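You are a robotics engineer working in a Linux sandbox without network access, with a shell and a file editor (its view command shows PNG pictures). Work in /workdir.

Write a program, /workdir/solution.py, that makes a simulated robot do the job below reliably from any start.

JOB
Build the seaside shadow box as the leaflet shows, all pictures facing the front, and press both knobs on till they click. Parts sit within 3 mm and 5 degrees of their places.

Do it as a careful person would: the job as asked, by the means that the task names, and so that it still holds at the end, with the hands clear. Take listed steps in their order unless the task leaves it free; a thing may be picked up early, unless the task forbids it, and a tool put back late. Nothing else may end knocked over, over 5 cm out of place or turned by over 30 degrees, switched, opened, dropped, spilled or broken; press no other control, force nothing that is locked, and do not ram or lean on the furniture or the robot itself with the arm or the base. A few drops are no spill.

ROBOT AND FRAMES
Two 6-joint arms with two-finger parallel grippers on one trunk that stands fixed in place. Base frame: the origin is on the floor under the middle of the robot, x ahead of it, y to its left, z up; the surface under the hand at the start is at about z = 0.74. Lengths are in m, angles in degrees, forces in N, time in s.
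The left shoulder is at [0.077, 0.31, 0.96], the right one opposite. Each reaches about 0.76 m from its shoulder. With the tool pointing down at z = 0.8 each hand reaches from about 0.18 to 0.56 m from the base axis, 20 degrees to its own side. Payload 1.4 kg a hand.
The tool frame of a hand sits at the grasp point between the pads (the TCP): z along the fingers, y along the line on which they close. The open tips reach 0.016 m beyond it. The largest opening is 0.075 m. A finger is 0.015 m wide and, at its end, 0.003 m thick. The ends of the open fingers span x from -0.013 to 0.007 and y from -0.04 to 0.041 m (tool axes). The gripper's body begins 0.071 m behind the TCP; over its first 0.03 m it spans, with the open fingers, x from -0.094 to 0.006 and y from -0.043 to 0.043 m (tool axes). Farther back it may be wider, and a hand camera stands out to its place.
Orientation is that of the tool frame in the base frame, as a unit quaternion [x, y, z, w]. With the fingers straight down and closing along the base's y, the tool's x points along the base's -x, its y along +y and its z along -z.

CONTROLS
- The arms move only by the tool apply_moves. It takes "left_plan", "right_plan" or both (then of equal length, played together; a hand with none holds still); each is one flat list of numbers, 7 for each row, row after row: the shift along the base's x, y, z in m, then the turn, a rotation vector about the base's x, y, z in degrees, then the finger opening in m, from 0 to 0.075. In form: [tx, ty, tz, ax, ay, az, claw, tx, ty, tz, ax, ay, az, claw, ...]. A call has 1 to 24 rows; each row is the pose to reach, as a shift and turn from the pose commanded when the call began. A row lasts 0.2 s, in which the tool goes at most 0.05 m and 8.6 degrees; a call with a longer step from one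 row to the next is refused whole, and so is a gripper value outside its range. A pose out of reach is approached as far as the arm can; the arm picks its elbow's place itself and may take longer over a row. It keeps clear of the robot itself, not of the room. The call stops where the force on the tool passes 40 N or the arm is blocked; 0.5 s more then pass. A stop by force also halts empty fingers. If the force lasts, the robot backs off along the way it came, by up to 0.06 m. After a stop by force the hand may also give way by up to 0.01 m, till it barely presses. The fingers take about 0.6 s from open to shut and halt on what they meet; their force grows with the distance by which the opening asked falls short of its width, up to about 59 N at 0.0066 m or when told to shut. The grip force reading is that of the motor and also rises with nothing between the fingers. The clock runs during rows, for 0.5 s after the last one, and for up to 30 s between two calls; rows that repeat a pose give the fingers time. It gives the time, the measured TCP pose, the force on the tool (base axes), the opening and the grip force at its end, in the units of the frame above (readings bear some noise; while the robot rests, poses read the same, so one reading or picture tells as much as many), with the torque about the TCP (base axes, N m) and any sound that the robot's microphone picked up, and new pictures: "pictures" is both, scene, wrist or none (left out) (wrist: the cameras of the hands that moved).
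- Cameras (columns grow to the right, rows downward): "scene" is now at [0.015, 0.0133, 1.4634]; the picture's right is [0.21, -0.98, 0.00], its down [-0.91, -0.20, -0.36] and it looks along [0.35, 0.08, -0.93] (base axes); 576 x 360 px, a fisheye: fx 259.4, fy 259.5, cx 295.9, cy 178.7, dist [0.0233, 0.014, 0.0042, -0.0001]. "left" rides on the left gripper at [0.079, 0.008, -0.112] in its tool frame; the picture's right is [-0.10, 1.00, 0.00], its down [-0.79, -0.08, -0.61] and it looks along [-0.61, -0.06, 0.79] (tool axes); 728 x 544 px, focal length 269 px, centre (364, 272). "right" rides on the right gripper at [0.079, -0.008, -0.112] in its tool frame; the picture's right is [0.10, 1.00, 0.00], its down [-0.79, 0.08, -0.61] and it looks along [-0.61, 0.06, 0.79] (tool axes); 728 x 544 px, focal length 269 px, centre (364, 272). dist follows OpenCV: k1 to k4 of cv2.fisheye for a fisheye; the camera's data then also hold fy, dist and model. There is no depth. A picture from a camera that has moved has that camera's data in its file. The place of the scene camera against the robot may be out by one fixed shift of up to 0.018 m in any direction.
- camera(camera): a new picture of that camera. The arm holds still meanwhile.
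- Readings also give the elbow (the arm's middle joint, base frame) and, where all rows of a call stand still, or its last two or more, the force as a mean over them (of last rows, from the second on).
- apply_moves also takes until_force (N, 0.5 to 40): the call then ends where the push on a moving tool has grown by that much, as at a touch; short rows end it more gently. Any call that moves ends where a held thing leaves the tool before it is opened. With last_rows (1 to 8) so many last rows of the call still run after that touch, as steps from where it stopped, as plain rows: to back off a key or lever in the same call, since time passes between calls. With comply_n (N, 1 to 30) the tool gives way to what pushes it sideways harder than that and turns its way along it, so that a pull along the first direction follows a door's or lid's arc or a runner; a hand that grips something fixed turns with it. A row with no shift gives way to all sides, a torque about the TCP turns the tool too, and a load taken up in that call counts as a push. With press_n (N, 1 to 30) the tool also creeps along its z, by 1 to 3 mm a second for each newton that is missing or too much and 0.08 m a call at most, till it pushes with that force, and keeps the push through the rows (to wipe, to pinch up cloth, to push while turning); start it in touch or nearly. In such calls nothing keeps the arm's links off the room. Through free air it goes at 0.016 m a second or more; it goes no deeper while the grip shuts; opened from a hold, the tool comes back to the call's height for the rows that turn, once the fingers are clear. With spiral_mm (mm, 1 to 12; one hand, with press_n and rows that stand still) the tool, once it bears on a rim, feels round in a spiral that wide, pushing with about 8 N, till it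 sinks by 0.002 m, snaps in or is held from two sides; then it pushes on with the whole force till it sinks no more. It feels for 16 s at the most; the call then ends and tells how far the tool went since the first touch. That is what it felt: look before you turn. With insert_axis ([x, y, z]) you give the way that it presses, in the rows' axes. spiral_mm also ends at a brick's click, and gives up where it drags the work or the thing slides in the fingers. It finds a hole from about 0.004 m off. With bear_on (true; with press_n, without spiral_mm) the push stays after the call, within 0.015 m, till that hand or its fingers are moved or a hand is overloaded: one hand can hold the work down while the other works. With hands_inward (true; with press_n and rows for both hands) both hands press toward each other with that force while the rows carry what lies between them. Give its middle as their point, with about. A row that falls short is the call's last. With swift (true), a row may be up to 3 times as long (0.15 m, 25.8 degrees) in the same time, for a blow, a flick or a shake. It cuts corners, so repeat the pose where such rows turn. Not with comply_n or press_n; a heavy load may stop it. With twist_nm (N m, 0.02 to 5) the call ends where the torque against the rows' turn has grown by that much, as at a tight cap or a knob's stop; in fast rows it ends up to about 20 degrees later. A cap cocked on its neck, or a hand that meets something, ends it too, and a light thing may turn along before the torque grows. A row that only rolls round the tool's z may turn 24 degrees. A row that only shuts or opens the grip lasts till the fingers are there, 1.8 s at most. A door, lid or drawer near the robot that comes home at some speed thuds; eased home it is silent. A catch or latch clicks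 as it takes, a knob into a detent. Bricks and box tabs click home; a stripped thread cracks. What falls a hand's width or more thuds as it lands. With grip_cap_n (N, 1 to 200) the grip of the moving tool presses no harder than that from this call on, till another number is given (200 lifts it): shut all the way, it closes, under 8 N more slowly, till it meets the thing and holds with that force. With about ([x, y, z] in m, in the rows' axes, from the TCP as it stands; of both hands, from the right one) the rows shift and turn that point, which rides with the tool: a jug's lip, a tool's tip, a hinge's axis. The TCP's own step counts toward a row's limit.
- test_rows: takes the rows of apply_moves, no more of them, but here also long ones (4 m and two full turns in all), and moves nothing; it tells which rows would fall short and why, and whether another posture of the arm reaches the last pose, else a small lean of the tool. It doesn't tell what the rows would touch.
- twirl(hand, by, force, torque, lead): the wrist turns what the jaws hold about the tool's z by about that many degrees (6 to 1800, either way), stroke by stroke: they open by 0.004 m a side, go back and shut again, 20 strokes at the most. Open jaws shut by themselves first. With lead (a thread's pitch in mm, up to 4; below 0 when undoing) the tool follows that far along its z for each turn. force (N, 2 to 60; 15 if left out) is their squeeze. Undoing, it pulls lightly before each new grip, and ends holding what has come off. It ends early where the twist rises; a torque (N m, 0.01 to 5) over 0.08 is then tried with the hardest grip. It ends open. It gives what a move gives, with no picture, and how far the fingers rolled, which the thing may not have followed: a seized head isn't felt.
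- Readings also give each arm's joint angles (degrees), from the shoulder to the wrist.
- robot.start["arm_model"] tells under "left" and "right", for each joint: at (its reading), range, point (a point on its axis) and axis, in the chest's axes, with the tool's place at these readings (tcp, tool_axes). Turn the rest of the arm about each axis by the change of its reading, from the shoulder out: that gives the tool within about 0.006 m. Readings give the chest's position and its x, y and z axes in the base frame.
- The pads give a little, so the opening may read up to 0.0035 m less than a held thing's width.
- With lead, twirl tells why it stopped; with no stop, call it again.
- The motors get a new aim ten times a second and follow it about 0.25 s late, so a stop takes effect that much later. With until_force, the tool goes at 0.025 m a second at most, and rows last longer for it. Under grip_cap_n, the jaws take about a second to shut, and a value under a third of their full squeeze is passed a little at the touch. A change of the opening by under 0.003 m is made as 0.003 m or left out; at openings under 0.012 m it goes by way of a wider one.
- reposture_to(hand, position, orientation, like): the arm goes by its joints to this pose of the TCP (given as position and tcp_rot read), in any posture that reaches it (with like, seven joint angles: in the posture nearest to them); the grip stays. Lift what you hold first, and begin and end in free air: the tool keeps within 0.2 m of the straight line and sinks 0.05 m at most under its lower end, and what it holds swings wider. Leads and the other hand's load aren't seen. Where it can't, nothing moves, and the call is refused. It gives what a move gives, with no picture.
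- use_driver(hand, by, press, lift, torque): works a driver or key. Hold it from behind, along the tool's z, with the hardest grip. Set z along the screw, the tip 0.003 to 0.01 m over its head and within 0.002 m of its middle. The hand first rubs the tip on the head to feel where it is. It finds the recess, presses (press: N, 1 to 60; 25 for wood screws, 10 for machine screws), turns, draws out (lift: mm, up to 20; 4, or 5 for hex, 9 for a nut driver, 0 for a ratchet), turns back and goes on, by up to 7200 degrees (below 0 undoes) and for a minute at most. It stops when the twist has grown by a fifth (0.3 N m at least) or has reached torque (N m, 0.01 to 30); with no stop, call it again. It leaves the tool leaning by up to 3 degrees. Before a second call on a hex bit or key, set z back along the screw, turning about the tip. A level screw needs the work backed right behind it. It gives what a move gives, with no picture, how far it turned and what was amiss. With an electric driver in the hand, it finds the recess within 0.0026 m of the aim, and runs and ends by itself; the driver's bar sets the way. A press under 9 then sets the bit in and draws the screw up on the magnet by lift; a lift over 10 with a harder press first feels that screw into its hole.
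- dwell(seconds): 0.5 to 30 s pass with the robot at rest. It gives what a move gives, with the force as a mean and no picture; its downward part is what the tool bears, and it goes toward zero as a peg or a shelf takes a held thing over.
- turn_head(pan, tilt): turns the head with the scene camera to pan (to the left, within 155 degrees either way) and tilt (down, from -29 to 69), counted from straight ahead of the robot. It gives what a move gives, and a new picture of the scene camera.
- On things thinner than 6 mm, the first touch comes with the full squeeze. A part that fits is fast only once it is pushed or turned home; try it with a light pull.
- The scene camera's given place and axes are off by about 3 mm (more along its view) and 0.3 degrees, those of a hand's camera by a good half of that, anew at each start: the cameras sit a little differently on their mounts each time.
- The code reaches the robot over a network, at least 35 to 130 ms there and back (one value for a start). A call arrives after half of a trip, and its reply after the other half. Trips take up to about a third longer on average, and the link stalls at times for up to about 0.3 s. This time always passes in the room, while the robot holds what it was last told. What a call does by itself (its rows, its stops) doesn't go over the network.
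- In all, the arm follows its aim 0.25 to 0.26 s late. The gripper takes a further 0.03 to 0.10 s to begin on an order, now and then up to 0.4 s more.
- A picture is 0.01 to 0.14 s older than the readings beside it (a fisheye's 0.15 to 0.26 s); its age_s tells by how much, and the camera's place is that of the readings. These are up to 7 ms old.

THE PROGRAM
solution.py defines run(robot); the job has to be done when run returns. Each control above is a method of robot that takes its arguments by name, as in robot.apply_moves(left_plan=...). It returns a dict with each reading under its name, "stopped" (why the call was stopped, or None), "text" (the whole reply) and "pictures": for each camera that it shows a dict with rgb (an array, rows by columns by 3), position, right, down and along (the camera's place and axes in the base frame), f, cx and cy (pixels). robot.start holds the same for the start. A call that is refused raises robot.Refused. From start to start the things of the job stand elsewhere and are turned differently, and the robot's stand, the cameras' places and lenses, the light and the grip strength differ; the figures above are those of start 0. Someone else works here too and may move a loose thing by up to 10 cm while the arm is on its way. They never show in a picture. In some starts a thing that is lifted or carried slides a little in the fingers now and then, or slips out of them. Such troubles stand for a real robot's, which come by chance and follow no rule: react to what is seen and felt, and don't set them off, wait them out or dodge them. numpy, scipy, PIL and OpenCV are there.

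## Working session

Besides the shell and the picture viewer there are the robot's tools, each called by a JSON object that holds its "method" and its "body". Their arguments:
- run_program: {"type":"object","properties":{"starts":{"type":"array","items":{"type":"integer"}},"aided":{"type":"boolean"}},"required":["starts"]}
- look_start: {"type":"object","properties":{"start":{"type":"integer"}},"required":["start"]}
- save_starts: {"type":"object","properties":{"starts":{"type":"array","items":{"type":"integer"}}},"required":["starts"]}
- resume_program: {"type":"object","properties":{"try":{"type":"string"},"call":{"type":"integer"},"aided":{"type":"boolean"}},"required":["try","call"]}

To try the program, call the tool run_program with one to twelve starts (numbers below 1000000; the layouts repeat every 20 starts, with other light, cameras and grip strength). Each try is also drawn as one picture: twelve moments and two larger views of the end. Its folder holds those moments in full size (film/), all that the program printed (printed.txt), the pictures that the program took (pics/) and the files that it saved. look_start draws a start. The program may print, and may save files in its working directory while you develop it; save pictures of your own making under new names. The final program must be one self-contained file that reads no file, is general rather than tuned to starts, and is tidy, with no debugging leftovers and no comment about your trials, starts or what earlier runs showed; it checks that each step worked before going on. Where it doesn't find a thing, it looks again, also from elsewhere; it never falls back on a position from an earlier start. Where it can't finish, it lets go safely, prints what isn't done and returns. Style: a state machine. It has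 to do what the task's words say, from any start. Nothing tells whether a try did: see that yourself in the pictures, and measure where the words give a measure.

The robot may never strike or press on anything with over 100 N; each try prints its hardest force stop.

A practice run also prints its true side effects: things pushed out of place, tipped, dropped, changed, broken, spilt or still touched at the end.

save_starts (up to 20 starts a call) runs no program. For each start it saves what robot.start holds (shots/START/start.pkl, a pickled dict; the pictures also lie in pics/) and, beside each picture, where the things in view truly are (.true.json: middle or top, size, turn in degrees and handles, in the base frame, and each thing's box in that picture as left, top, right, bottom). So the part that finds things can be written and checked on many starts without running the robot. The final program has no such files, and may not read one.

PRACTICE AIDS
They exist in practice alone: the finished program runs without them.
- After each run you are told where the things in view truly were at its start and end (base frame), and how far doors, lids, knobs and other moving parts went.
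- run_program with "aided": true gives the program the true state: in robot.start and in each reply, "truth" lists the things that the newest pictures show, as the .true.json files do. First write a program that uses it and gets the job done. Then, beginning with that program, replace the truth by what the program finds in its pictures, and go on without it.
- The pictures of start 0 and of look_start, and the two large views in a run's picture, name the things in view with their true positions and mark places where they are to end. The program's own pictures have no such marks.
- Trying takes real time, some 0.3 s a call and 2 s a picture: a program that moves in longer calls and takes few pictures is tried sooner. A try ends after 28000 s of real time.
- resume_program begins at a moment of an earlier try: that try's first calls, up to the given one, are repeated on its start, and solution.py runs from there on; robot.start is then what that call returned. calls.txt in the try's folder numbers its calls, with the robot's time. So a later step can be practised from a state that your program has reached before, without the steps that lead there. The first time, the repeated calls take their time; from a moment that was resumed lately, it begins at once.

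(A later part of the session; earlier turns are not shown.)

```bash
cd /workdir && cat src/80_job.py
```

```text
# ---------------------------------------------------------------------------
# The job, as a state machine: each state does one step and returns the next
# ---------------------------------------------------------------------------
class Job(Crew):
    """Builds the parts in, one after the other."""
    PECKS = ((0, 0), (0, 0), (0, 1.2), (0, -1.2), (2, 0), (-2, 0))
    MOST_STATES, MOST_TROUBLES, MOST_PINCHES = 60, 5, 5

    def __init__(self, robot):
        super().__init__(robot)
        self.todo, self.borrowed, self.eyes, self.pinched = list(self.kit.parts), {}, [], []
        self.states = self.troubles = self.misses = self.clicks = self.shifts = 0
        self.part = self.grip = self.lift = self.fitting = self.mover = self.goal = None
        self.stand, self.shaken = np.eye(4), False

    def run(self):
        state = self.survey
        while state is not None:
            self.states += 1
            try:
                state = state()
            except (Trouble, self.robot.Refused) as trouble:
                print(f"Trouble: {trouble}.")
                self.troubles += 1
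                state = self.recover if self.troubles <= self.MOST_TROUBLES + 2 else self.give_up

    def spent(self):
        """Whether the present part has taken too many steps, or has given too much trouble."""
        return self.states > self.MOST_STATES or self.troubles > self.MOST_TROUBLES

    def clicked(self):
        """Whether a click has been heard since the present part was picked up."""
        return self.fitting.arm.clicks > self.clicks

    def leaning(self, most=1.8 * MM):
        """The finished cutouts that lean in their sockets, so that their tops are off by more than a distance."""
        return [part for part in self.kit.cutouts if part not in self.todo and part.sway() > most]

    def pinches(self):
        """The ways in which a hand can get at a leaning cutout, each as cost, grip, lift, cutout and side."""
        return [(*option, part, side) for part in self.leaning() if self.pinched.count(part) < self.MOST_PINCHES
                for side in self.arms for option in self.plan.pick_options(part, grips=part.crowns, side=side)
                if np.isfinite(option[0])]

    def survey(self):
        """Finds everything with the scene camera; what stays hidden is sought with the hands' cameras."""
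        kit = self.kit
        self.park(*self.arms.values())
        known = [thing for thing in kit.things() if thing.parent is None and thing is not kit.leaflet]
        for view in self.views():
            if known:
                for thing in known:
                    self.belief.loosen(thing, flat(2, 0.1 if thing in kit.knobs else 1))
                matches = self.study(view, known[0])
                kit.unknown += [thing for thing in known if not witnessed(matches, thing).seen]
                known = []
            kit.seek_unknown(view)
            if all(thing in kit.parts and thing.upright for thing in kit.unknown):
                return self.choose if self.plan.homes else self.calibrate
        raise Trouble("not in sight: " + ", ".join(thing.name for thing in kit.unknown))

    def calibrate(self):
        """Each hand looks at its board and at the box, which tells how its joints are off."""
        boards = self.kit.boards
        for arm in reversed(self.arms.values()):
            self.park(self.other(arm))
            for thing in (boards[arm.side], self.kit.box):
                if self.visit(arm, self.plan.overlooks(arm, thing.pose()[:3, 3])):
                    self.find_fingers(arm, self.sight(arm, thing))
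        self.plan.homes = {board: board.pose() for board in boards.values()}
        return self.choose

    def choose(self):
        """Decides what has to be done before the next part can be built in."""
        if self.held():
            part = self.held()
            if part.clasp:
                return self.give_up if self.spent() else self.hand_over
            fits = np.isfinite(self.plan.seat_option(part, part.local, BRUSH)[0])
            slid = not within(inverse(part.local), self.grip, 0.012, 8)
            if self.spent() or self.misses > 1 or (slid and not fits):
                return self.put_back
            return self.carry if fits else self.make_way
        if self.spent():
            return self.give_up
        if not self.todo:
            return self.tidy
        if self.todo[0].upright and self.todo[0].parent is None:
            return self.rummage if self.kit.unknown else self.retrieve
        if self.pinches():
            return self.straighten
        if self.shifts < 5 and not within(self.kit.box.pose(), self.stand, 0.015, 8):
            return self.arrange
        if self.shaken and self.todo[0] in (self.kit.parts[len(self.kit.cutouts)], self.kit.lid):
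            return self.review
        return self.prepare

    def arrange(self):
        """Sends the box to where all the remaining parts can be built in, unless it stands well enough."""
        box = self.kit.box
        inertia = 3 + 2 * self.shifts + len(self.kit.with_riders(box))
        self.stand, self.mover, self.goal = box.pose(), box, self.plan.box_goal(self.todo, inertia)
        if self.goal is None:
            return self.choose
        self.shifts += 1
        return self.drag

    def prepare(self):
        """Chooses the grip for the next part. Its board is drawn nearer first if it is hard to reach."""
        part = self.part = self.todo[0]
        if np.isinf(self.plan.pick_costs(part, 6.5).min()):
            self.mover, self.goal = part.board, self.plan.board_goal(part.board, self.todo)
            if self.goal is not None:
                return self.drag
            if np.isinf(self.plan.pick_costs(part).min()):
                raise Trouble(f"the {part.name} cannot be reached")
        choice = self.plan.grip_for(part)
        if choice is None:
            return self.make_way
        self.grip, self.lift = choice
        return self.pick

    def make_way(self):
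        """Sends the box to another place, since the next part cannot be built in where it stands."""
        self.mover, self.goal = self.kit.box, self.plan.box_goal(self.todo)
        if self.goal is not None:
            return self.drag
        if self.held():
            return self.put_back
        raise Trouble(f"there is no place for the box at which the {self.todo[0].name} goes in")

    def drag(self):
        """Slides the box or a board over the table toward its goal."""
        thing, belief = self.mover, self.belief
        passengers = [part for part in self.kit.loose() if self.kit.lies_on(thing, part.pose()[:3, 3])]
        if thing is self.kit.box:
            self.shaken, self.stand = True, np.eye(4)
        else:
            self.borrowed.setdefault(thing, thing.pose())
        with belief.riding(passengers, thing):
            haul = self.plan.haul(thing, self.plan.track(thing, self.goal))
            if haul is None:
                raise Trouble(f"the {thing.name} cannot be gripped")
            arm, grip, thickness, count = haul
            self.park(self.other(arm))
            if not self.take_hold(arm, thing, grip, (0, 0, 0.035), thickness, thickness + PICK_GAP):
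                return self.choose
            track, held = self.plan.track(thing, self.goal)[:count], inverse(thing.pose()) @ arm.pose()
            try:
                arm.tow(track, held, thing.mesh.footprint())
            finally:
                belief.put(thing, None, levelled(arm.pose() @ inverse(held)), flat(6, 4))
        arm.jaws(thickness + PICK_GAP)
        arm.rise(0.035)
        self.sight(arm, thing)
        return self.choose

    def pick(self):
        """Takes a part and lifts it clear, also of the deck. One that already stands in its seat is only set right."""
        part, kit = self.part, self.kit
        arm, base = self.arms[part.side], part.parent
        opening = self.plan.opening(part, part.pose() @ self.grip, self.lift)
        if not self.take_hold(arm, part, self.grip, (0, 0, self.lift), part.thickness, opening):
            return self.choose
        forward = max(DECK_EDGE + 0.02 - apply(part.pose(), part.skin[:, :3])[:, 0].min(), 0) * (base is None)
        if base is None:
            part.holder = inverse(part.board.pose()) @ shift(x=forward) @ part.pose()
        if base is kit.box:
            seat = min((part.seat @ turned for turned in part.turns), key=lambda T: gap(T, part.local)[1])
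            self.fitting, self.eyes = Fitting(arm, part, base, seat, part.entry, self.lift), [arm]
        self.todo, self.misses = [part] + [other for other in self.todo if other is not part], 0
        self.take_in(arm, part, self.grip)
        if base is kit.box:
            return self.insert
        self.clicks = arm.clicks
        arm.glide([shift(x, 0, part.depth + z) @ arm.pose() for x, z in ((0, 0.012), (forward, 0.018))], pace=0.004)
        self.belief.loosen(part.board, flat(1, 0.5))
        self.check_grip(arm, part)
        return self.choose

    def rummage(self):
        """Looks for a dropped plate from one side after another, until two pictures agree on how it lies."""
        plate, kit = self.todo[0], self.kit
        dropped, ring = plate.pose(), RING[:, :3, 3]
        place = np.r_[apply(dropped, plate.middle)[:2], TABLE_Z]
        dislikes = -10 * np.abs(ring @ turn("z", heading(dropped))[:3, 1])
        for arm in [self.arms[plate.side]] * 4 + [self.other(self.arms[plate.side])] * 2:
            self.park(self.other(arm))
            if self.visit(arm, self.plan.overlooks(arm, place, 0.3, 0.85, dislikes)):
                dislikes = dislikes + 4 * np.exp(-((place + ring - arm.camera.pose()[:3, 3]) ** 2).sum(1) / 0.02)
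                if kit.rummage(self.look(arm, kit.nearest(place))[0], plate, dropped):
                    kit.file_plate(plate)
                    return self.choose
        self.belief.put(plate, None, dropped, LOOSE)
        raise Trouble(f"the dropped {plate.name} is not in sight")

    def retrieve(self):
        """Takes up a fallen plate, in a makeshift hold if it cannot be had in the usual one."""
        plate = self.todo[0]
        choice = self.plan.salvage(plate)
        if choice is None:
            raise Trouble(f"the fallen {plate.name} cannot be gripped")
        arm, self.grip, clasp, opening = choice
        way = -RUN_UP * (plate.pose() @ self.grip)[:3, 2]
        if self.take_hold(arm, plate, self.grip, way, clasp or plate.thickness, opening):
            plate.clasp, self.lift, self.misses = clasp, plate.lift(self.grip), 0
            self.take_in(arm, plate, self.grip)
            arm.rise(RUN_UP, pace=0.004)
            self.check_grip(arm, plate)
        return self.choose

    def hand_over(self):
        """Passes a plate from its makeshift hold to the other hand, which takes it in the usual way."""
        plate = self.held()
        giver, taker = self.arms[plate.side], self.other(self.arms[plate.side])
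        self.park(taker)
        self.loosen_in_hand(plate, 1, 3)
        self.spot(self.snap(giver), plate)
        meeting = self.plan.meeting(plate, giver, plate.local, plate.clasp)
        if meeting is None:
            raise Trouble(f"the {plate.name} cannot be passed over")
        tool, self.grip = meeting
        self.travel(giver, tool)
        self.check_grip(giver, plate)
        self.travel(taker, plate.pose() @ self.grip @ shift(z=-2 * RUN_UP), plate.thickness + WIDE_GAP)
        for back in (RUN_UP, 0):
            taker.glide([plate.pose() @ self.grip @ shift(z=-back)], pace=0.006)
            self.face_off(giver, taker)
            taker.settle(plate.pose() @ self.grip @ shift(z=-back), PINCH, sigmas(1, 1), 5)
        taker.jaws(0.0)
        leaver = giver if taker.holds(plate.thickness) else taker
        opening = (plate.clasp if leaver is giver else plate.thickness) + WIDE_GAP / 2
        if leaver is giver:
            plate.clasp, self.lift = None, plate.lift(self.grip)
            self.take_in(taker, plate, self.grip)
        leaver.jaws(opening)
        leaver.glide([leaver.pose() @ shift(z=-RUN_UP)], pace=0.006)
        self.check_grip(self.other(leaver), plate)
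        return self.choose

    def check_grip(self, arm, part):
        if not arm.holds(part.girth()):
            raise Trouble(f"the {part.name} has slipped out of the fingers")

    def carry(self):
        """Brings the part above its seat."""
        part = self.held()
        arm = self.arms[part.side]
        _, seat, hover = self.plan.seat_option(part, part.local, BRUSH)
        fitting = self.fitting = Fitting(arm, part, self.kit.box, seat, part.entry, hover)
        heights = np.arange(hover, (PIN_TOP + 14) * MM - seat[2, 3], 0.005)
        fitting.hover = max([z for z in heights if arm.solve(fitting.aim(z))[1] > 6], default=hover)
        if self.hover_over(fitting) and np.isfinite(self.plan.seat_option(part, part.local, BRUSH)[0]):
            return self.insert
        return self.choose

    def put_back(self):
        """Brings the part above the place from which it was taken."""
        part = self.held()
        self.fitting = Fitting(self.arms[part.side], part, part.board, part.holder, part.depth, part.depth + 0.03)
        return self.insert if self.hover_over(self.fitting) or self.hover_over(self.fitting) else self.give_up

    def hover_over(self, fitting):
        """Takes the part to where its way down starts and sees how it is held. Tells whether that place still holds."""
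        arm, part = fitting.arm, fitting.part
        aimed = fitting.aim(fitting.hover)
        self.travel(arm, shift(z=0.004) @ aimed)
        self.check_grip(arm, part)
        self.sight(arm, fitting.base)
        if not within(fitting.aim(fitting.hover), aimed, 0.015, 6):
            return False
        aside = 0.3 if part in self.kit.knobs else 1.5
        self.loosen_in_hand(part, (aside, 0.05, aside), (0.3, 4, 0.1))
        self.belief.loosen(part, sigmas((0, 0, 4), 0))
        self.eyes = [self.other(arm), arm]
        if not (part.upright and self.post_watcher(fitting)):
            self.eyes = [arm]
            self.park(self.other(arm))
            if self.check(fitting, self.eyes)[0].missing and not part.upright:
                self.loosen_in_hand(part, (aside, 0.05, aside), (0.3, 14, 0.1))
                if self.check(fitting, self.eyes)[0].missing and fitting.base is self.kit.box:
                    self.misses += 1
                    raise Trouble(f"the {part.name} is not seen in the fingers")
        return within(fitting.aim(fitting.hover), aimed, 0.015, 6)

    def insert(self):
        """Lines the part up just above its socket, grooves or pins, and lowers it home."""
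        fitting = self.fitting
        arm, part = fitting.arm, fitting.part
        for offset in self.PECKS:
            if not fitting.engaged():
                fitting.approach()
                for _ in range(3):
                    arm.settle(fitting.aim(fitting.entry + 5 * MM), fitting.foot(), sigmas((2, 2, 2.5), 1.5), 3)
                    error = fitting.errors()
                    self.check_grip(arm, part)
                    self.check(fitting, self.eyes)
                    if np.abs(fitting.errors() - error).max() < 3 * MM:
                        break
                fitting.enter(offset)
            fitting.lower(offset)
            self.check_grip(arm, part)
            laid_down = fitting.base is not self.kit.box and not part.upright
            if (fitting.guided() or laid_down) and fitting.height() < 0.02:
                return self.release
            self.belief.loosen(fitting.base, flat(1, 0.5))
            self.loosen_in_hand(part, (0.5, 0.1, 0.5), (0.7, 1.5, 0.2))
            self.check(fitting, self.eyes)
            if fitting.seated():
                return self.press if part in self.kit.knobs and fitting.base is self.kit.box else self.release
        if fitting.engaged():
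            return self.release
        self.misses += 1
        raise Trouble(f"the {part.name} does not go in")

    def press(self):
        """Presses the held knob on. Without a click it is let go only if it is well down on its pin."""
        fitting = self.fitting
        self.bear_down(fitting.arm.pose(), fitting.foot())
        if not self.clicked() and fitting.height() > 2.5 * MM:
            fitting.approach()
            self.misses += 1
            raise Trouble(f"the {fitting.part.name} has not gone onto its pin")
        return self.release

    def poke(self):
        """Presses a knob that has not clicked yet with the closed fingertips."""
        arm, knob = self.fitting.arm, self.fitting.part
        hand = pose(matrix=arm.pose()[:3, :3]) @ shift(*-PINCH)

        def above(height):
            return shift(*apply(knob.pose(), (0, 0, knob.height + height))) @ hand

        arm.jaws(0.0)
        for height in (7 * MM, 3 * MM):
            self.check(self.fitting, [arm])
            arm.settle(above(height), PINCH, sigmas(1, 1.5), 4)
        self.bear_down(above(0), PINCH)
        arm.rise(0.02, pace=0.006)
        arm.jaws(knob.thickness + PICK_GAP)
        if not self.clicked():
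            raise Trouble(f"the {knob.name} does not click")
        return self.inspect

    def bear_down(self, goal, point):
        """Presses harder and harder until there is a click."""
        arm = self.fitting.arm
        for newtons in (3, 8, 13, 18, 22, 26):
            if not self.clicked():
                arm.push(goal, point, newtons)
        arm.push(goal, point, 1)
        arm.relax()

    def release(self):
        """Lets go of the part and draws back. A cutout is first stood upright, with the strain taken off it."""
        fitting = self.fitting
        arm, part, height = fitting.arm, fitting.part, max(fitting.height(), 0)
        lift = max(self.lift, fitting.hover if fitting.entry < 0.02 else 0)
        if part in self.kit.cutouts:
            fitting.square()
            arm.relax()
            self.check(fitting, [arm])
            if not fitting.engaged():
                raise Trouble(f"the {part.name} is not in its slot")
            fitting.square()
        opening, upright = self.plan.opening(part, arm.pose(), lift), inverse(fitting.base.pose()) @ fitting.aim(height)
        top_heavy = part in self.kit.cutouts and part.height > 0.05
        for _ in range(self.MOST_PINCHES):
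            if top_heavy:
                fitting.cage(upright)
            arm.jaws(opening)
            self.belief.put(part, fitting.base, shift(z=height / 2) @ fitting.seat,
                            sigmas((0.5, 0.5, 1.5 + height / MM / 2), (1.5, 1, 0.7)))
            self.belief.loosen(fitting.base, flat(1, 0.5))
            if not (top_heavy and self.check(fitting, [arm])[0].seen and part.sway() > 1.8 * MM):
                break
        self.shaken = True
        arm.rise(lift, pace=0.006)
        return self.inspect

    def inspect(self):
        """Checks that the part sits in its place."""
        fitting, kit = self.fitting, self.kit
        part = fitting.part
        if part in kit.knobs and self.clicked():
            return self.tick_off(fitting.seat)
        matches = self.check(fitting, self.eyes)
        if any(match.missing for match in matches) and not any(match.clear for match in matches):
            self.belief.loosen(part, sigmas((1, 1, 10), (2, 3, 1)))
            if not any(match.seen for match in self.check(fitting, self.eyes)):
                if part in kit.knobs:
                    self.belief.attach(part, None)
                    kit.unknown.append(part)
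                raise Trouble(f"the {part.name} is not seen in its place")
        if fitting.base is not kit.box:
            if not part.upright:
                self.belief.attach(part, None)
            return self.choose
        if part in kit.knobs and fitting.engaged():
            return self.poke
        lean = np.degrees(rotation_vector(inverse(fitting.seat) @ part.local)[0]) if part in kit.cutouts else 0
        standing = fitting.seat @ turn("x", np.clip(lean, -5, 5))
        if not within(part.local, standing, 2.5 * MM, 4):
            raise Trouble(f"the {part.name} does not sit right")
        return self.tick_off(standing)

    def tick_off(self, place):
        """The present part is done; it has this pose in the box."""
        self.belief.put(self.fitting.part, self.kit.box, place, IN_SLOT)
        self.todo.remove(self.fitting.part)
        self.states = self.troubles = 0
        return self.choose

    def review(self):
        """Looks down into the box to see which cutouts lean. The box's place is then weighed anew."""
        arm, box = self.arms[self.todo[0].side], self.kit.box
        self.shaken, self.stand = False, np.eye(4)
        self.park(self.other(arm))
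        if self.visit(arm, self.plan.overlooks(arm, box.pose()[:3, 3], 0.24, 1.0)):
            view = self.sight(arm, box)
            for cutout in self.kit.cutouts:
                self.fit_lean(view, cutout)
        return self.choose

    def straighten(self):
        """Chooses a hand and a grip with which to stand a leaning cutout upright again."""
        _, self.grip, self.lift, self.part, self.part.side = min(self.pinches(), key=by_first)
        self.pinched.append(self.part)
        return self.pick

    def tidy(self):
        """Pushes back a board that was pulled far from its place, and draws the hands away."""
        for board, home in self.borrowed.items():
            if gap(board.pose(), home)[0] > 0.035:
                self.mover, self.goal = board, home
                return self.drag
        self.park(*self.arms.values())
        print("The shadow box is built, and both knobs have clicked.")
        for part in self.leaning(4 * MM):
            print(f"Not done: the {part.name} still leans in its socket.")

    def recover(self):
        """Gets the hands clear after a step went wrong, so that the table can be looked over anew."""
        for arm in self.arms.values():
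            part = self.load(arm)
            arm.jaws(arm.opening)
            if part and arm.holds(part.girth()):
                if self.fitting and self.fitting.part is part and self.fitting.engaged():
                    return self.give_up if self.spent() else self.insert
            else:
                self.let_go(arm)
                self.kit.unknown += [part] if part else []
            self.back_off(arm)
        self.kit.unknown += [part for part in self.kit.loose() if part.upright]
        return self.choose if self.spent() else self.survey

    def give_up(self):
        """Sets down what is held, draws the hands away, and tells what is not done."""
        for arm in self.free_first(self.arms.values()) * 2:
            with contextlib.suppress(Trouble, self.robot.Refused):
                if self.load(arm):
                    self.creep(arm, -0.005, lambda clearance: clearance < 4 * MM)
                self.let_go(arm)
                self.back_off(arm)
                self.park(arm)
        print("Not done: " + (", ".join(part.name for part in self.todo) or "pushing the board back") + ".")


def run(robot):
    Job(robot).run()
```

```bash
cd /workdir && cat src/70_plan.py
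```

```text
# ---------------------------------------------------------------------------
# Planning: grips, where the box should stand, and how to drag it there
# ---------------------------------------------------------------------------
TABLE = Mesh().block((100, 1200), (-900, 900), (640, TABLE_Z / MM), TABLE_COLOUR), np.eye(4)
DECK_EDGE = 0.165  # the trunk's deck overhangs the table up to here
TRUNK = (Mesh().block((-100, DECK_EDGE / MM), (-480, 480), (795, 862), CHARCOAL)
         .block((-60, 50), (-50, 50), (860, 1500), CHARCOAL).block((0, 120), (240, 360), (860, 1020), CHARCOAL)
         .block((0, 120), (-360, -240), (860, 1020), CHARCOAL), np.eye(4))
NEIGHBOURS = Mesh().block((190, 500), (-140, 200), (0, 110), WHITE)
WIDE_GAP, PICK_GAP, RELEASE_GAP, BRUSH, RUN_UP = 24 * MM, 18 * MM, 8.5 * MM, 3 * MM, 45 * MM


def strain(clearance, spare, least=2.0):
    """The cost of a pose with so much clearance and so many degrees to spare; infinite if they are too few."""
    feasible = (np.asarray(clearance) > 1.5 * MM) & (spare > least)
    return np.where(feasible, 0.012 / np.maximum(clearance, MM) + 20 / np.maximum(spare, 1), np.inf)


def level_poses(x, y, yaw):
    """Poses on the table for arrays of places and headings."""
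    x, y, yaw = np.broadcast_arrays(x, y, yaw)
    poses = np.zeros(x.shape + (4, 4))
    poses[..., :3, :3] = spins(np.array([0, 0, 1.0]), np.radians(yaw))
    poses[..., 3] = np.stack([x, y, np.full(x.shape, TABLE_Z), np.ones(x.shape)], -1)
    return poses


def levelled(T):
    return level_poses(T[0, 3], T[1, 3], heading(T))


def with_load(part, held):
    """Probes of the hand and of a part that it holds at a pose."""
    return np.vstack([hand_probes(part.girth()), np.c_[apply(held, part.skin[:, :3]), part.skin[:, 3]]])


def way_in(part, tool, obstacles, held):
    """The clearance on the way down to a tool pose that seats a part, and the height at which that way starts."""
    probes, hand = with_load(part, held), hand_probes(part.thickness + RELEASE_GAP)
    height = part.entry + 0.014
    while height < 0.14 and obstacles.clearance(shift(z=height) @ tool, probes) < 0.014:
        height += 0.007
    return min(obstacles.clearance(shift(z=z) @ tool, hand) for z in np.arange(0, height, 0.02)), height


def apart(first, second):
    """The least gap between two sets of balls."""
    return (np.linalg.norm(first[:, None, :3] - second[:, :3], axis=2) - first[:, 3:] - second[:, 3]).min()


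def camera_ring():
    """Poses all round the origin from which a hand's camera sees it clear of the fingers, and how awkward each is."""
    inward = pose(matrix=np.array([[0, 0, -1], [-1, 0, 0], [0, 1, 0.0]]))
    places = [turn("z", azimuth) @ turn("y", -elevation) @ shift(x=distance) @ inward for azimuth in range(0, 360, 15)
              for elevation in (25, 35, 45, 55, 65, 77) for distance in (0.22, 0.27, 0.32, 0.39)]
    aims = list(itertools.product((0, 30, -30, 60, -60), (0, 27, -27)))
    turned = [turn("z", roll) @ turn("y", pan) @ turn("x", -13 if pan else -19) for roll, pan in aims]
    costs = np.tile(np.abs(aims) @ (1 / 150, 1 / 60), len(places))
    return (np.array(places)[:, None] @ turned).reshape(-1, 4, 4), costs


RING, RING_COSTS = camera_ring()
MID_AIR = np.array([shift(x, 0, z) @ turn("z", azimuth) @ turn("y", lean) @ turn("z", roll - azimuth) @ DOWN
                    for x in (0.33, 0.4, 0.47) for z in (0.92, 0.98) for lean in (15, 35, 55, 75)
                    for azimuth in range(0, 360, 30) for roll in range(0, 360, 20)])


class Floor:
    """How far each place on the table is from the things that stand on it."""
    CELL, CORNER = 0.004, np.array([0.0, -0.9])

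    def __init__(self, items, front):
        free = np.ones((450, 250), np.uint8)
        for mesh, T in items:
            corners = (apply(T, mesh.packed().corners)[:, :2] - self.CORNER) / self.CELL
            cv2.fillConvexPoly(free, cv2.convexHull(np.rint(corners).astype(np.int32)), 0)
        free[:, :int(front / self.CELL)] = 0
        inside = cv2.distanceTransform(1 - free, cv2.DIST_L2, 5)
        self.field = (cv2.distanceTransform(free, cv2.DIST_L2, 5) - inside) * self.CELL

    def clearance(self, thing, poses):
        """The gap round the thing's footprint at each pose."""
        ring = thing.mesh.footprint()[:, :2]
        outline = np.vstack([np.linspace(a, b, 10, endpoint=False) for a, b in zip(ring, np.roll(ring, 1, 0))])
        points = outline @ np.swapaxes(poses[..., :2, :2], -1, -2) + poses[..., None, :2, 3]
        cells = np.clip(np.rint((points - self.CORNER) / self.CELL).astype(int), 0, (249, 449))
        return self.field[cells[..., 1], cells[..., 0]].min(-1)


class Planner:
    """Chooses poses that are within reach and clear of the room."""

    def __init__(self, kit, arms):
        self.kit, self.arms, self.seatings, self.homes = kit, arms, {}, {}

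    def other(self, arm):
        return next(other for other in self.arms.values() if other is not arm)

    def obstacles(self, arm=None, without=()):
        """What a hand has to keep clear of; with an arm given, the other arm too."""
        items = [thing.item() for thing in self.kit.things() if thing not in without] + [TABLE, TRUNK]
        if self.homes:
            items.append((NEIGHBOURS, self.homes[self.kit.boards["right"]]))
        if arm:
            items += self.other(arm).items() + self.other(arm).links()
        return Obstacles(items)

    def front(self):
        """How near to the robot the box may come: the table's edge lies a little before the boards."""
        return max(0.18, np.mean([apply(home, (0, -0.14, 0))[0] for home in self.homes.values()]) - 0.055)

    def floor(self, mover):
        riders = self.kit.with_riders(mover)
        items = [thing.item() for thing in self.kit.things() if thing not in riders]
        return Floor(items, self.front() if mover is self.kit.box else 0)

    def opening(self, part, tool, lift):
        """The opening that leaves the most room on both sides of the fingers, on their way up from a part."""
        obstacles = self.obstacles(without=[part])

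        def tightness(extra):
            hand = hand_probes(part.thickness + extra)
            outside = min(obstacles.clearance(shift(z=z) @ tool, hand) for z in np.linspace(0, lift, 4))
            return 2 / extra + 1 / max(outside, 0.1 * MM)

        return part.thickness + min((RELEASE_GAP, 12 * MM, PICK_GAP, WIDE_GAP), key=tightness)

    def pick_options(self, part, least=2.0, move=np.eye(4), grips=None, side=None):
        """For each grip, the cost of taking the part (moved, if a move is given), the grip to use, and the lift."""
        arm, obstacles, options = self.arms[side or part.side], self.obstacles(without=[part]), []
        if part.parent is arm.tool:
            return [(0.0, inverse(part.local), 0.0)]
        shut, narrow, wide = (hand_probes(part.thickness + extra) for extra in (0, RELEASE_GAP, PICK_GAP))

        def cost_of(tools, spare):
            """Where there is little room the fingers open less, and beside a loose part they may brush a thing."""
            inner = obstacles.clearance(tools[0], shut)
            room = min(inner, *(obstacles.clearance(tool, wide) for tool in tools))
            if room > 6 * MM:
                return strain(room, spare)
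            room = min(inner, *(obstacles.clearance(tool, narrow) for tool in tools))
            return min(2 + strain(room, spare), 12 + strain(room + BRUSH * (part.parent is None), spare))

        usable = {option[0] for option in self.seating(part)} if grips is None else range(len(grips))
        for number, (grip, awkward) in enumerate(grips or part.grips):
            lift = part.lift(grip)
            best = np.inf, grip, lift
            for turned in part.turns * (number in usable):
                tools = [shift(z=z) @ part.pose() @ turned @ grip for z in (0, lift / 2, lift)]
                spare = arm.solve(move @ tools)[1].min()
                if spare > least:
                    best = min(best, (awkward + cost_of(tools, spare), turned @ grip, lift), key=by_first)
            options.append(best)
        return options

    def pick_costs(self, part, least=2.0, move=np.eye(4)):
        return np.array([cost for cost, _, _ in self.pick_options(part, least, move)])

    def seating(self, part, as_held=True):
        """For each grip and turn of the part: its number, the tool's poses in the box (down and up), and the clearance.

        A part in the hand has just the one grip, which may brush what is round it.
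        """
        held = as_held and part.parent is self.arms[part.side].tool
        if held or part not in self.seatings:
            earlier = self.kit.parts[:self.kit.parts.index(part)]
            obstacles = Obstacles([(self.kit.box.mesh, np.eye(4))] + [(other.mesh, other.seat) for other in earlier])
            grips, options = [inverse(part.local)] if held else [grip for grip, _ in part.grips], []
            for (number, grip), turned in itertools.product(enumerate(grips), part.turns):
                tool = part.seat @ turned @ grip
                clearance, height = way_in(part, tool, obstacles, inverse(grip))
                if clearance + BRUSH * held > 1.5 * MM:
                    options.append((number, np.array([tool, shift(z=height) @ tool]), clearance + BRUSH * held))
            if held:
                return options
            self.seatings[part] = options
        return self.seatings[part]

    def build_costs(self, part, picks, boxes, least):
        """The cost of building the part in, for each grip (rows) and each pose of the box (columns).

        Every way of seating it is tried for the last pose, only the best ones for the rest.
        """
        costs = np.full((len(picks), len(boxes)), np.inf)
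        options = sorted(self.seating(part), key=lambda option: picks[option[0]] + 0.012 / option[2])
        least = np.broadcast_to(least, len(boxes))
        for rank, (number, tools, clearance) in enumerate(options):
            if np.isfinite(picks[number]):
                some = slice(0 if rank < 48 else -1, None)
                spare = self.arms[part.side].solve(boxes[some, None] @ tools)[1].min(1)
                cost = picks[number] + strain(clearance, spare, least[some])
                costs[number, some] = np.minimum(costs[number, some], cost)
        return costs

    def seat_option(self, part, held, brush=0.0):
        """The cost, the seat in the box and the height to start from, for a part held at a pose in the hand."""
        arm, obstacles, best = self.arms[part.side], self.obstacles(without=[part]), (np.inf, part.seat, 0)
        for turned in part.turns:
            tool = self.kit.box.pose() @ part.seat @ turned @ inverse(held)
            if arm.solve(tool)[1] > 1:
                clearance, height = way_in(part, tool, obstacles, held)
                cost = strain(clearance + brush, arm.solve([tool, shift(z=height) @ tool])[1].min(), 1)
                best = min(best, (cost, part.seat @ turned, height), key=by_first)
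        return best

    def grip_for(self, part):
        """The best (grip, lift) with which the part can be both taken and built in as things stand, or None."""
        options = self.pick_options(part)
        costs = self.build_costs(part, [cost for cost, _, _ in options], self.kit.box.pose()[None], 3)[:, 0]
        for brush, number in itertools.product((0, BRUSH), np.argsort(costs)[:min(np.isfinite(costs).sum(), 16)]):
            _, grip, lift = options[number]
            if np.isfinite(self.seat_option(part, inverse(grip), brush)[0]):
                return grip, lift
        return None

    def salvage(self, plate):
        """How to take up a fallen plate: arm, grip, width if the hold is a makeshift, and opening. Or None."""
        obstacles, found = self.obstacles(without=[plate]), []
        holds = [(*plate.grips[number], None) for number in {option[0] for option in self.seating(plate)}]
        for (grip, awkward, clasp), arm in itertools.product(holds + plate.makeshifts, self.arms.values()):
            tool = plate.pose() @ grip
            tools = tool, tool @ shift(z=-RUN_UP / 2), tool @ shift(z=-RUN_UP), shift(z=RUN_UP) @ tool
            spare = arm.solve(tools)[1].min()
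            for play in (8 * MM, 14 * MM, 20 * MM) * int(spare > 3):
                opening = min((clasp or plate.thickness) + play, arm.WIDEST)
                hands = [(tool, hand_probes(clasp or plate.thickness))] + [(T, hand_probes(opening)) for T in tools[:3]]
                clearance = min(obstacles.clearance(*hand) for hand in hands) + BRUSH
                cost = awkward + strain(clearance, spare) + 0.03 / (opening - (clasp or plate.thickness))
                found.append((cost + 6 * bool(clasp), arm, grip, clasp, opening))
        for cost, arm, grip, clasp, opening in sorted(found, key=by_first)[:40]:
            if np.isfinite(cost) and (not clasp or self.meeting(plate, arm, inverse(grip), clasp)):
                return arm, grip, clasp, opening
        return None

    def meeting(self, plate, giver, held, width):
        """Where a plate can be passed over in the air: the giver's tool pose and the taker's grip. Or None."""
        taker, grips, hand = self.other(giver), [], hand_probes(plate.thickness + WIDE_GAP)
        giving = Obstacles(hand_items(inverse(held), width) + hand_items(inverse(held), width + WIDE_GAP / 2))
        for number, tools, seating in self.seating(plate, False):
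            grip, awkward = plate.grips[number]
            clearance = min(giving.clearance(grip @ shift(z=-back), hand) for back in (0, 0.03, 0.06))
            seated = strain(seating, taker.solve(self.kit.box.pose() @ tools)[1].min(), 3)
            if clearance > 5 * MM:
                grips.append((awkward + 0.04 / clearance + min(seated, 15), grip))
        middle = np.mean([home[1, 3] for home in self.homes.values()])
        plates = shift(y=middle / 2) @ MID_AIR @ held
        angles, spare = giver.solve(plates @ inverse(held))
        plates, angles, spare = plates[spare > 10], angles[spare > 10], spare[spare > 10]
        obstacles, loaded = self.obstacles(without=[plate]), with_load(plate, held)
        for _, grip in sorted(grips, key=by_first)[:8]:
            ways = plates[:, None] @ [grip, grip @ shift(z=-2 * RUN_UP)]
            others, least = taker.solve(ways)
            least = np.minimum(least.min(1), spare)
            for k in np.argsort(-least)[:min((least > 10).sum(), 40)]:
                balls, tool = giver.balls(angles[k]), plates[k] @ inverse(held)
                gaps = [obstacles.clearance(tool, loaded), *(obstacles.clearance(T, hand) for T in ways[k])]
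                near, far = (taker.balls(joints) for joints in others[k])
                if min(gaps) > 0.03 and apart(balls, far) > 0.05 and apart(*(b[b[:, 3] > 0] for b in (balls, near))) > 0.02:
                    return tool, grip
        return None

    def box_goal(self, parts, inertia=None):
        """A new pose of the box at which as many as can be of the next parts go in with ease, or None.

        With inertia the present pose competes too, by that much cheaper, and None is given if it wins.
        """
        box, here = self.kit.box, self.kit.box.pose()
        middle = np.mean([home[1, 3] for home in self.homes.values()])
        x, y, yaw = (values.ravel() for values in np.meshgrid(
            self.front() + np.arange(0.07, 0.27, 0.01), middle + np.arange(-0.16, 0.17, 0.02), np.arange(0, 360, 7.5)))
        boxes = level_poses(x, y, yaw)
        room, behind = self.floor(box).clearance(box, boxes), Floor([self.kit.leaflet.item()], 0).clearance(box, boxes)
        effort = np.abs(wrap(yaw - heading(here))) / 60 + 8 * np.hypot(x - here[0, 3], y - here[1, 3])
        free = (room > 0.012) & (behind > 0.035) & (effort > 0.1)
        boxes, total = boxes[free], (effort + 0.06 / np.clip(room, MM, 0.05))[free]
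        least = np.full(len(boxes), 4.5)
        if inertia is not None:
            boxes, total, least = np.vstack([boxes, [here]]), np.r_[total, -inertia], np.r_[least, 3]
        for part in parts:
            picks = self.pick_costs(part)
            if np.isinf(picks.min()):
                picks = [3 * awkward for _, awkward in part.grips]
            costs = self.build_costs(part, picks, boxes, least).min(0)
            served = np.isfinite(costs)
            if not served.any():
                if part is parts[0]:
                    return None
                break
            boxes, total, least = boxes[served], (total + 0.4 * costs)[served], least[served]
        goal = boxes[total.argmin()]
        return None if np.array_equal(goal, here) else goal

    def board_goal(self, board, parts):
        """The nearest pose of a board at which its next part, and if can be the rest, are in easy reach; or None."""
        parts = [part for part in parts if part is parts[0] or part.parent is board]
        room = 0.1 + apply(inverse(self.homes[board]), board.pose()[:3, 3])[1]
        if self.kit.lies_on(board, parts[0].pose()[:3, 3]):
            for wanted, least, pull in itertools.product((parts, parts[:1]), (11, 7), np.arange(0.02, room, 0.01)):
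                goal = board.pose() @ shift(y=-pull)
                move = goal @ inverse(board.pose())
                if all(np.isfinite(self.pick_costs(part, least, move).min()) for part in wanted):
                    return goal
        return None

    def track(self, thing, goal):
        """Level poses along which the thing slides to a goal with room around it."""
        start, floor = thing.pose(), self.floor(thing)
        a, b, arc = start[:2, 3], goal[:2, 3], wrap(heading(goal) - heading(start))
        offsets = np.stack(np.meshgrid(*[np.arange(-0.12, 0.121, 0.02)] * 2), -1).reshape(-1, 2)
        vias, shares, best = (a + b) / 2 + offsets, np.linspace(0, 3, 37), (np.inf, None)
        ends = floor.clearance(thing, np.array([start, goal]))
        needed = np.minimum(0.025, np.minimum(ends[0] + 0.015 * shares, ends[1] + 0.015 * shares[::-1]) - 0.004)
        pull = np.interp(shares, range(4), (0, 1, 1, 0))[:, None]
        places = np.where(shares[:, None] < 1.5, a, b) * (1 - pull) + vias[:, None] * pull
        for first, second in ((0.5, 0.5), (0.25, 0.75), (0, 1), (0, 0.5), (0.5, 1), (0, 0), (1, 1)):
            yaws = heading(start) + arc * np.interp(shares, range(4), (0, first, second, 1))
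            poses = level_poses(places[..., 0], places[..., 1], yaws)
            costs = (np.linalg.norm(vias - a, axis=1) + np.linalg.norm(vias - b, axis=1) + 0.1 * np.hypot(*offsets.T)
                     + 20 * np.maximum(needed - floor.clearance(thing, poses), 0).max(1))
            best = min(best, (costs.min(), poses[costs.argmin()]), key=by_first)
        return best[1]

    def haul(self, thing, track):
        """How to drag a thing along as much of a track as can be: arm, grip, thickness, and number of poses."""
        free = [arm for arm in self.arms.values() if arm.opening > 0]
        riders = self.kit.with_riders(thing)
        holds = [(place, thickness, None, 0) for place, thickness in self.kit.handles[thing]]
        holds += [(part.local @ at(x, 0, 70), part.thickness, part, 4) for part in riders[1:]
                  if part.depth == HOLDER_DEPTH * MM for x in (0, 22, -22)]
        if self.kit.lid in riders and thing is self.kit.box:
            holds.append((self.kit.lid.local @ at(0, 0, 15), self.kit.lid.thickness, self.kit.lid, 8))
        room, best = self.obstacles(without=riders), (np.inf, None)
        for place, thickness, rider, extra in holds:
            own = Obstacles([other.item() for other in riders if other is not rider])
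            hand = hand_probes(thickness + PICK_GAP)
            for (grip, awkward), arm in itertools.product(grips_at(place, leans=(0, 20, -20)), free):
                angles, spare = arm.solve(track @ grip)
                spare = np.minimum.accumulate(np.minimum(spare, arm.solve(shift(z=0.035) @ track @ grip)[1]))
                smooth = np.cumprod(np.abs(np.diff(angles, axis=0, prepend=angles[:1])).max(1) < 60) > 0
                count = int(((spare > 3) & smooth).sum())
                if count > 3 and 2 * (len(track) - count) < best[0]:
                    clearance = min([own.clearance(shift(z=z) @ thing.pose() @ grip, hand) for z in (0, 0.02)]
                                    + [room.clearance(T @ grip, hand) - 0.004 for T in track[:count:4]])
                    cost = 2 * (len(track) - count) + extra + awkward + strain(clearance, spare[count - 1])
                    best = min(best, (cost, (arm, grip, thickness, count)), key=by_first)
        return best[1]

    def viewpoints(self, arm, point, costs, company):
        """Tool poses, the best first, from which a hand's camera sees a point and its arm keeps off some balls.

        costs tells how much each place of the camera's ring is disliked.
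        """
        tools = shift(*point) @ RING @ inverse(arm.camera.local)
        angles, spare = arm.solve(tools)
        costs = np.where(spare > 6, costs + RING_COSTS + 4 / np.maximum(spare, 6), np.inf)
        sights = point + np.linspace(0.2, 0.9, 8)[:, None, None] * RING[:, :3, 3]
        hidden = Obstacles([TRUNK]).distances(sights.reshape(-1, 3)).min(0).reshape(len(sights), -1).min(0) < 0.025
        costs, obstacles, hand, used = costs + 3 * hidden, self.obstacles(), hand_probes(arm.opening), set()
        for k in np.argsort(costs)[:np.isfinite(costs).sum()]:
            place = tuple(RING[k, :3, 3].round(3))
            if place not in used and obstacles.clearance(tools[k], hand) > 0.035:
                if apart(arm.balls(angles[k]), company) > 0.06:
                    used.add(place)
                    yield tools[k]

    def overlooks(self, arm, place, distance=0.32, steepness=0.9, dislikes=0):
        """Tool poses for a look down on a place, from about a distance and a sine of elevation."""
        distances, other = np.linalg.norm(RING[:, :3, 3], axis=1), self.other(arm)
        costs = dislikes + np.abs(distances - distance) / 0.05 + np.abs(RING[:, 2, 3] / distances - steepness) / 0.1
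        return self.viewpoints(arm, np.add(place, (0, 0, 0.03)), costs, other.balls(other.joints.angles))

    def lookouts(self, arm, holder, part, seated):
        """Tool poses, the best first, from which a free hand's camera sees the face of a plate in the other hand.

        It is to be seen where it is, and also with the holder's tool at the pose that seats it.
        """
        tools = holder.pose(), seated
        company = np.vstack([holder.balls(angles) for angles in holder.solve(tools)[0]])
        scenery = [thing.item() for thing in self.kit.things() if thing is not part] + holder.links() + [TRUNK]
        point = np.mean([apply(tool @ part.local, (0, 0, part.height / 2)) for tool in tools], 0)
        places = RING[:, :3, 3]
        facing = -places @ part.pose()[:3, 1] / (places ** 2).sum(1)
        costs = -2 * np.maximum(facing, -0.8 * facing) - 4 * np.minimum(arm.outward * places[:, 1], 0.05)

        def merit(tool):
            camera, areas = tool @ arm.camera.local, []
            for held in tools:
                items = [(part.mesh, held @ part.local), *hand_items(held, holder.width), *hand_items(tool, arm.width)]
                areas.append((render(items + scenery, camera, arm.lens.scaled(0.4), 1)[1] == 0).sum())
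            return np.sqrt(areas).sum() * (1 if (camera[:3, 3] - point) @ part.pose()[:3, 1] < 0 else 0.85)

        found = [(merit(tool), tool) for tool in itertools.islice(self.viewpoints(arm, point, costs, company), 8)]
        if apart(arm.balls(arm.joints.angles), company) > 0.05:
            found.append((1.18 * merit(arm.pose()), arm.pose()))
        return [tool for merit, tool in sorted(found, key=lambda pair: -pair[0]) if merit > 0]
```

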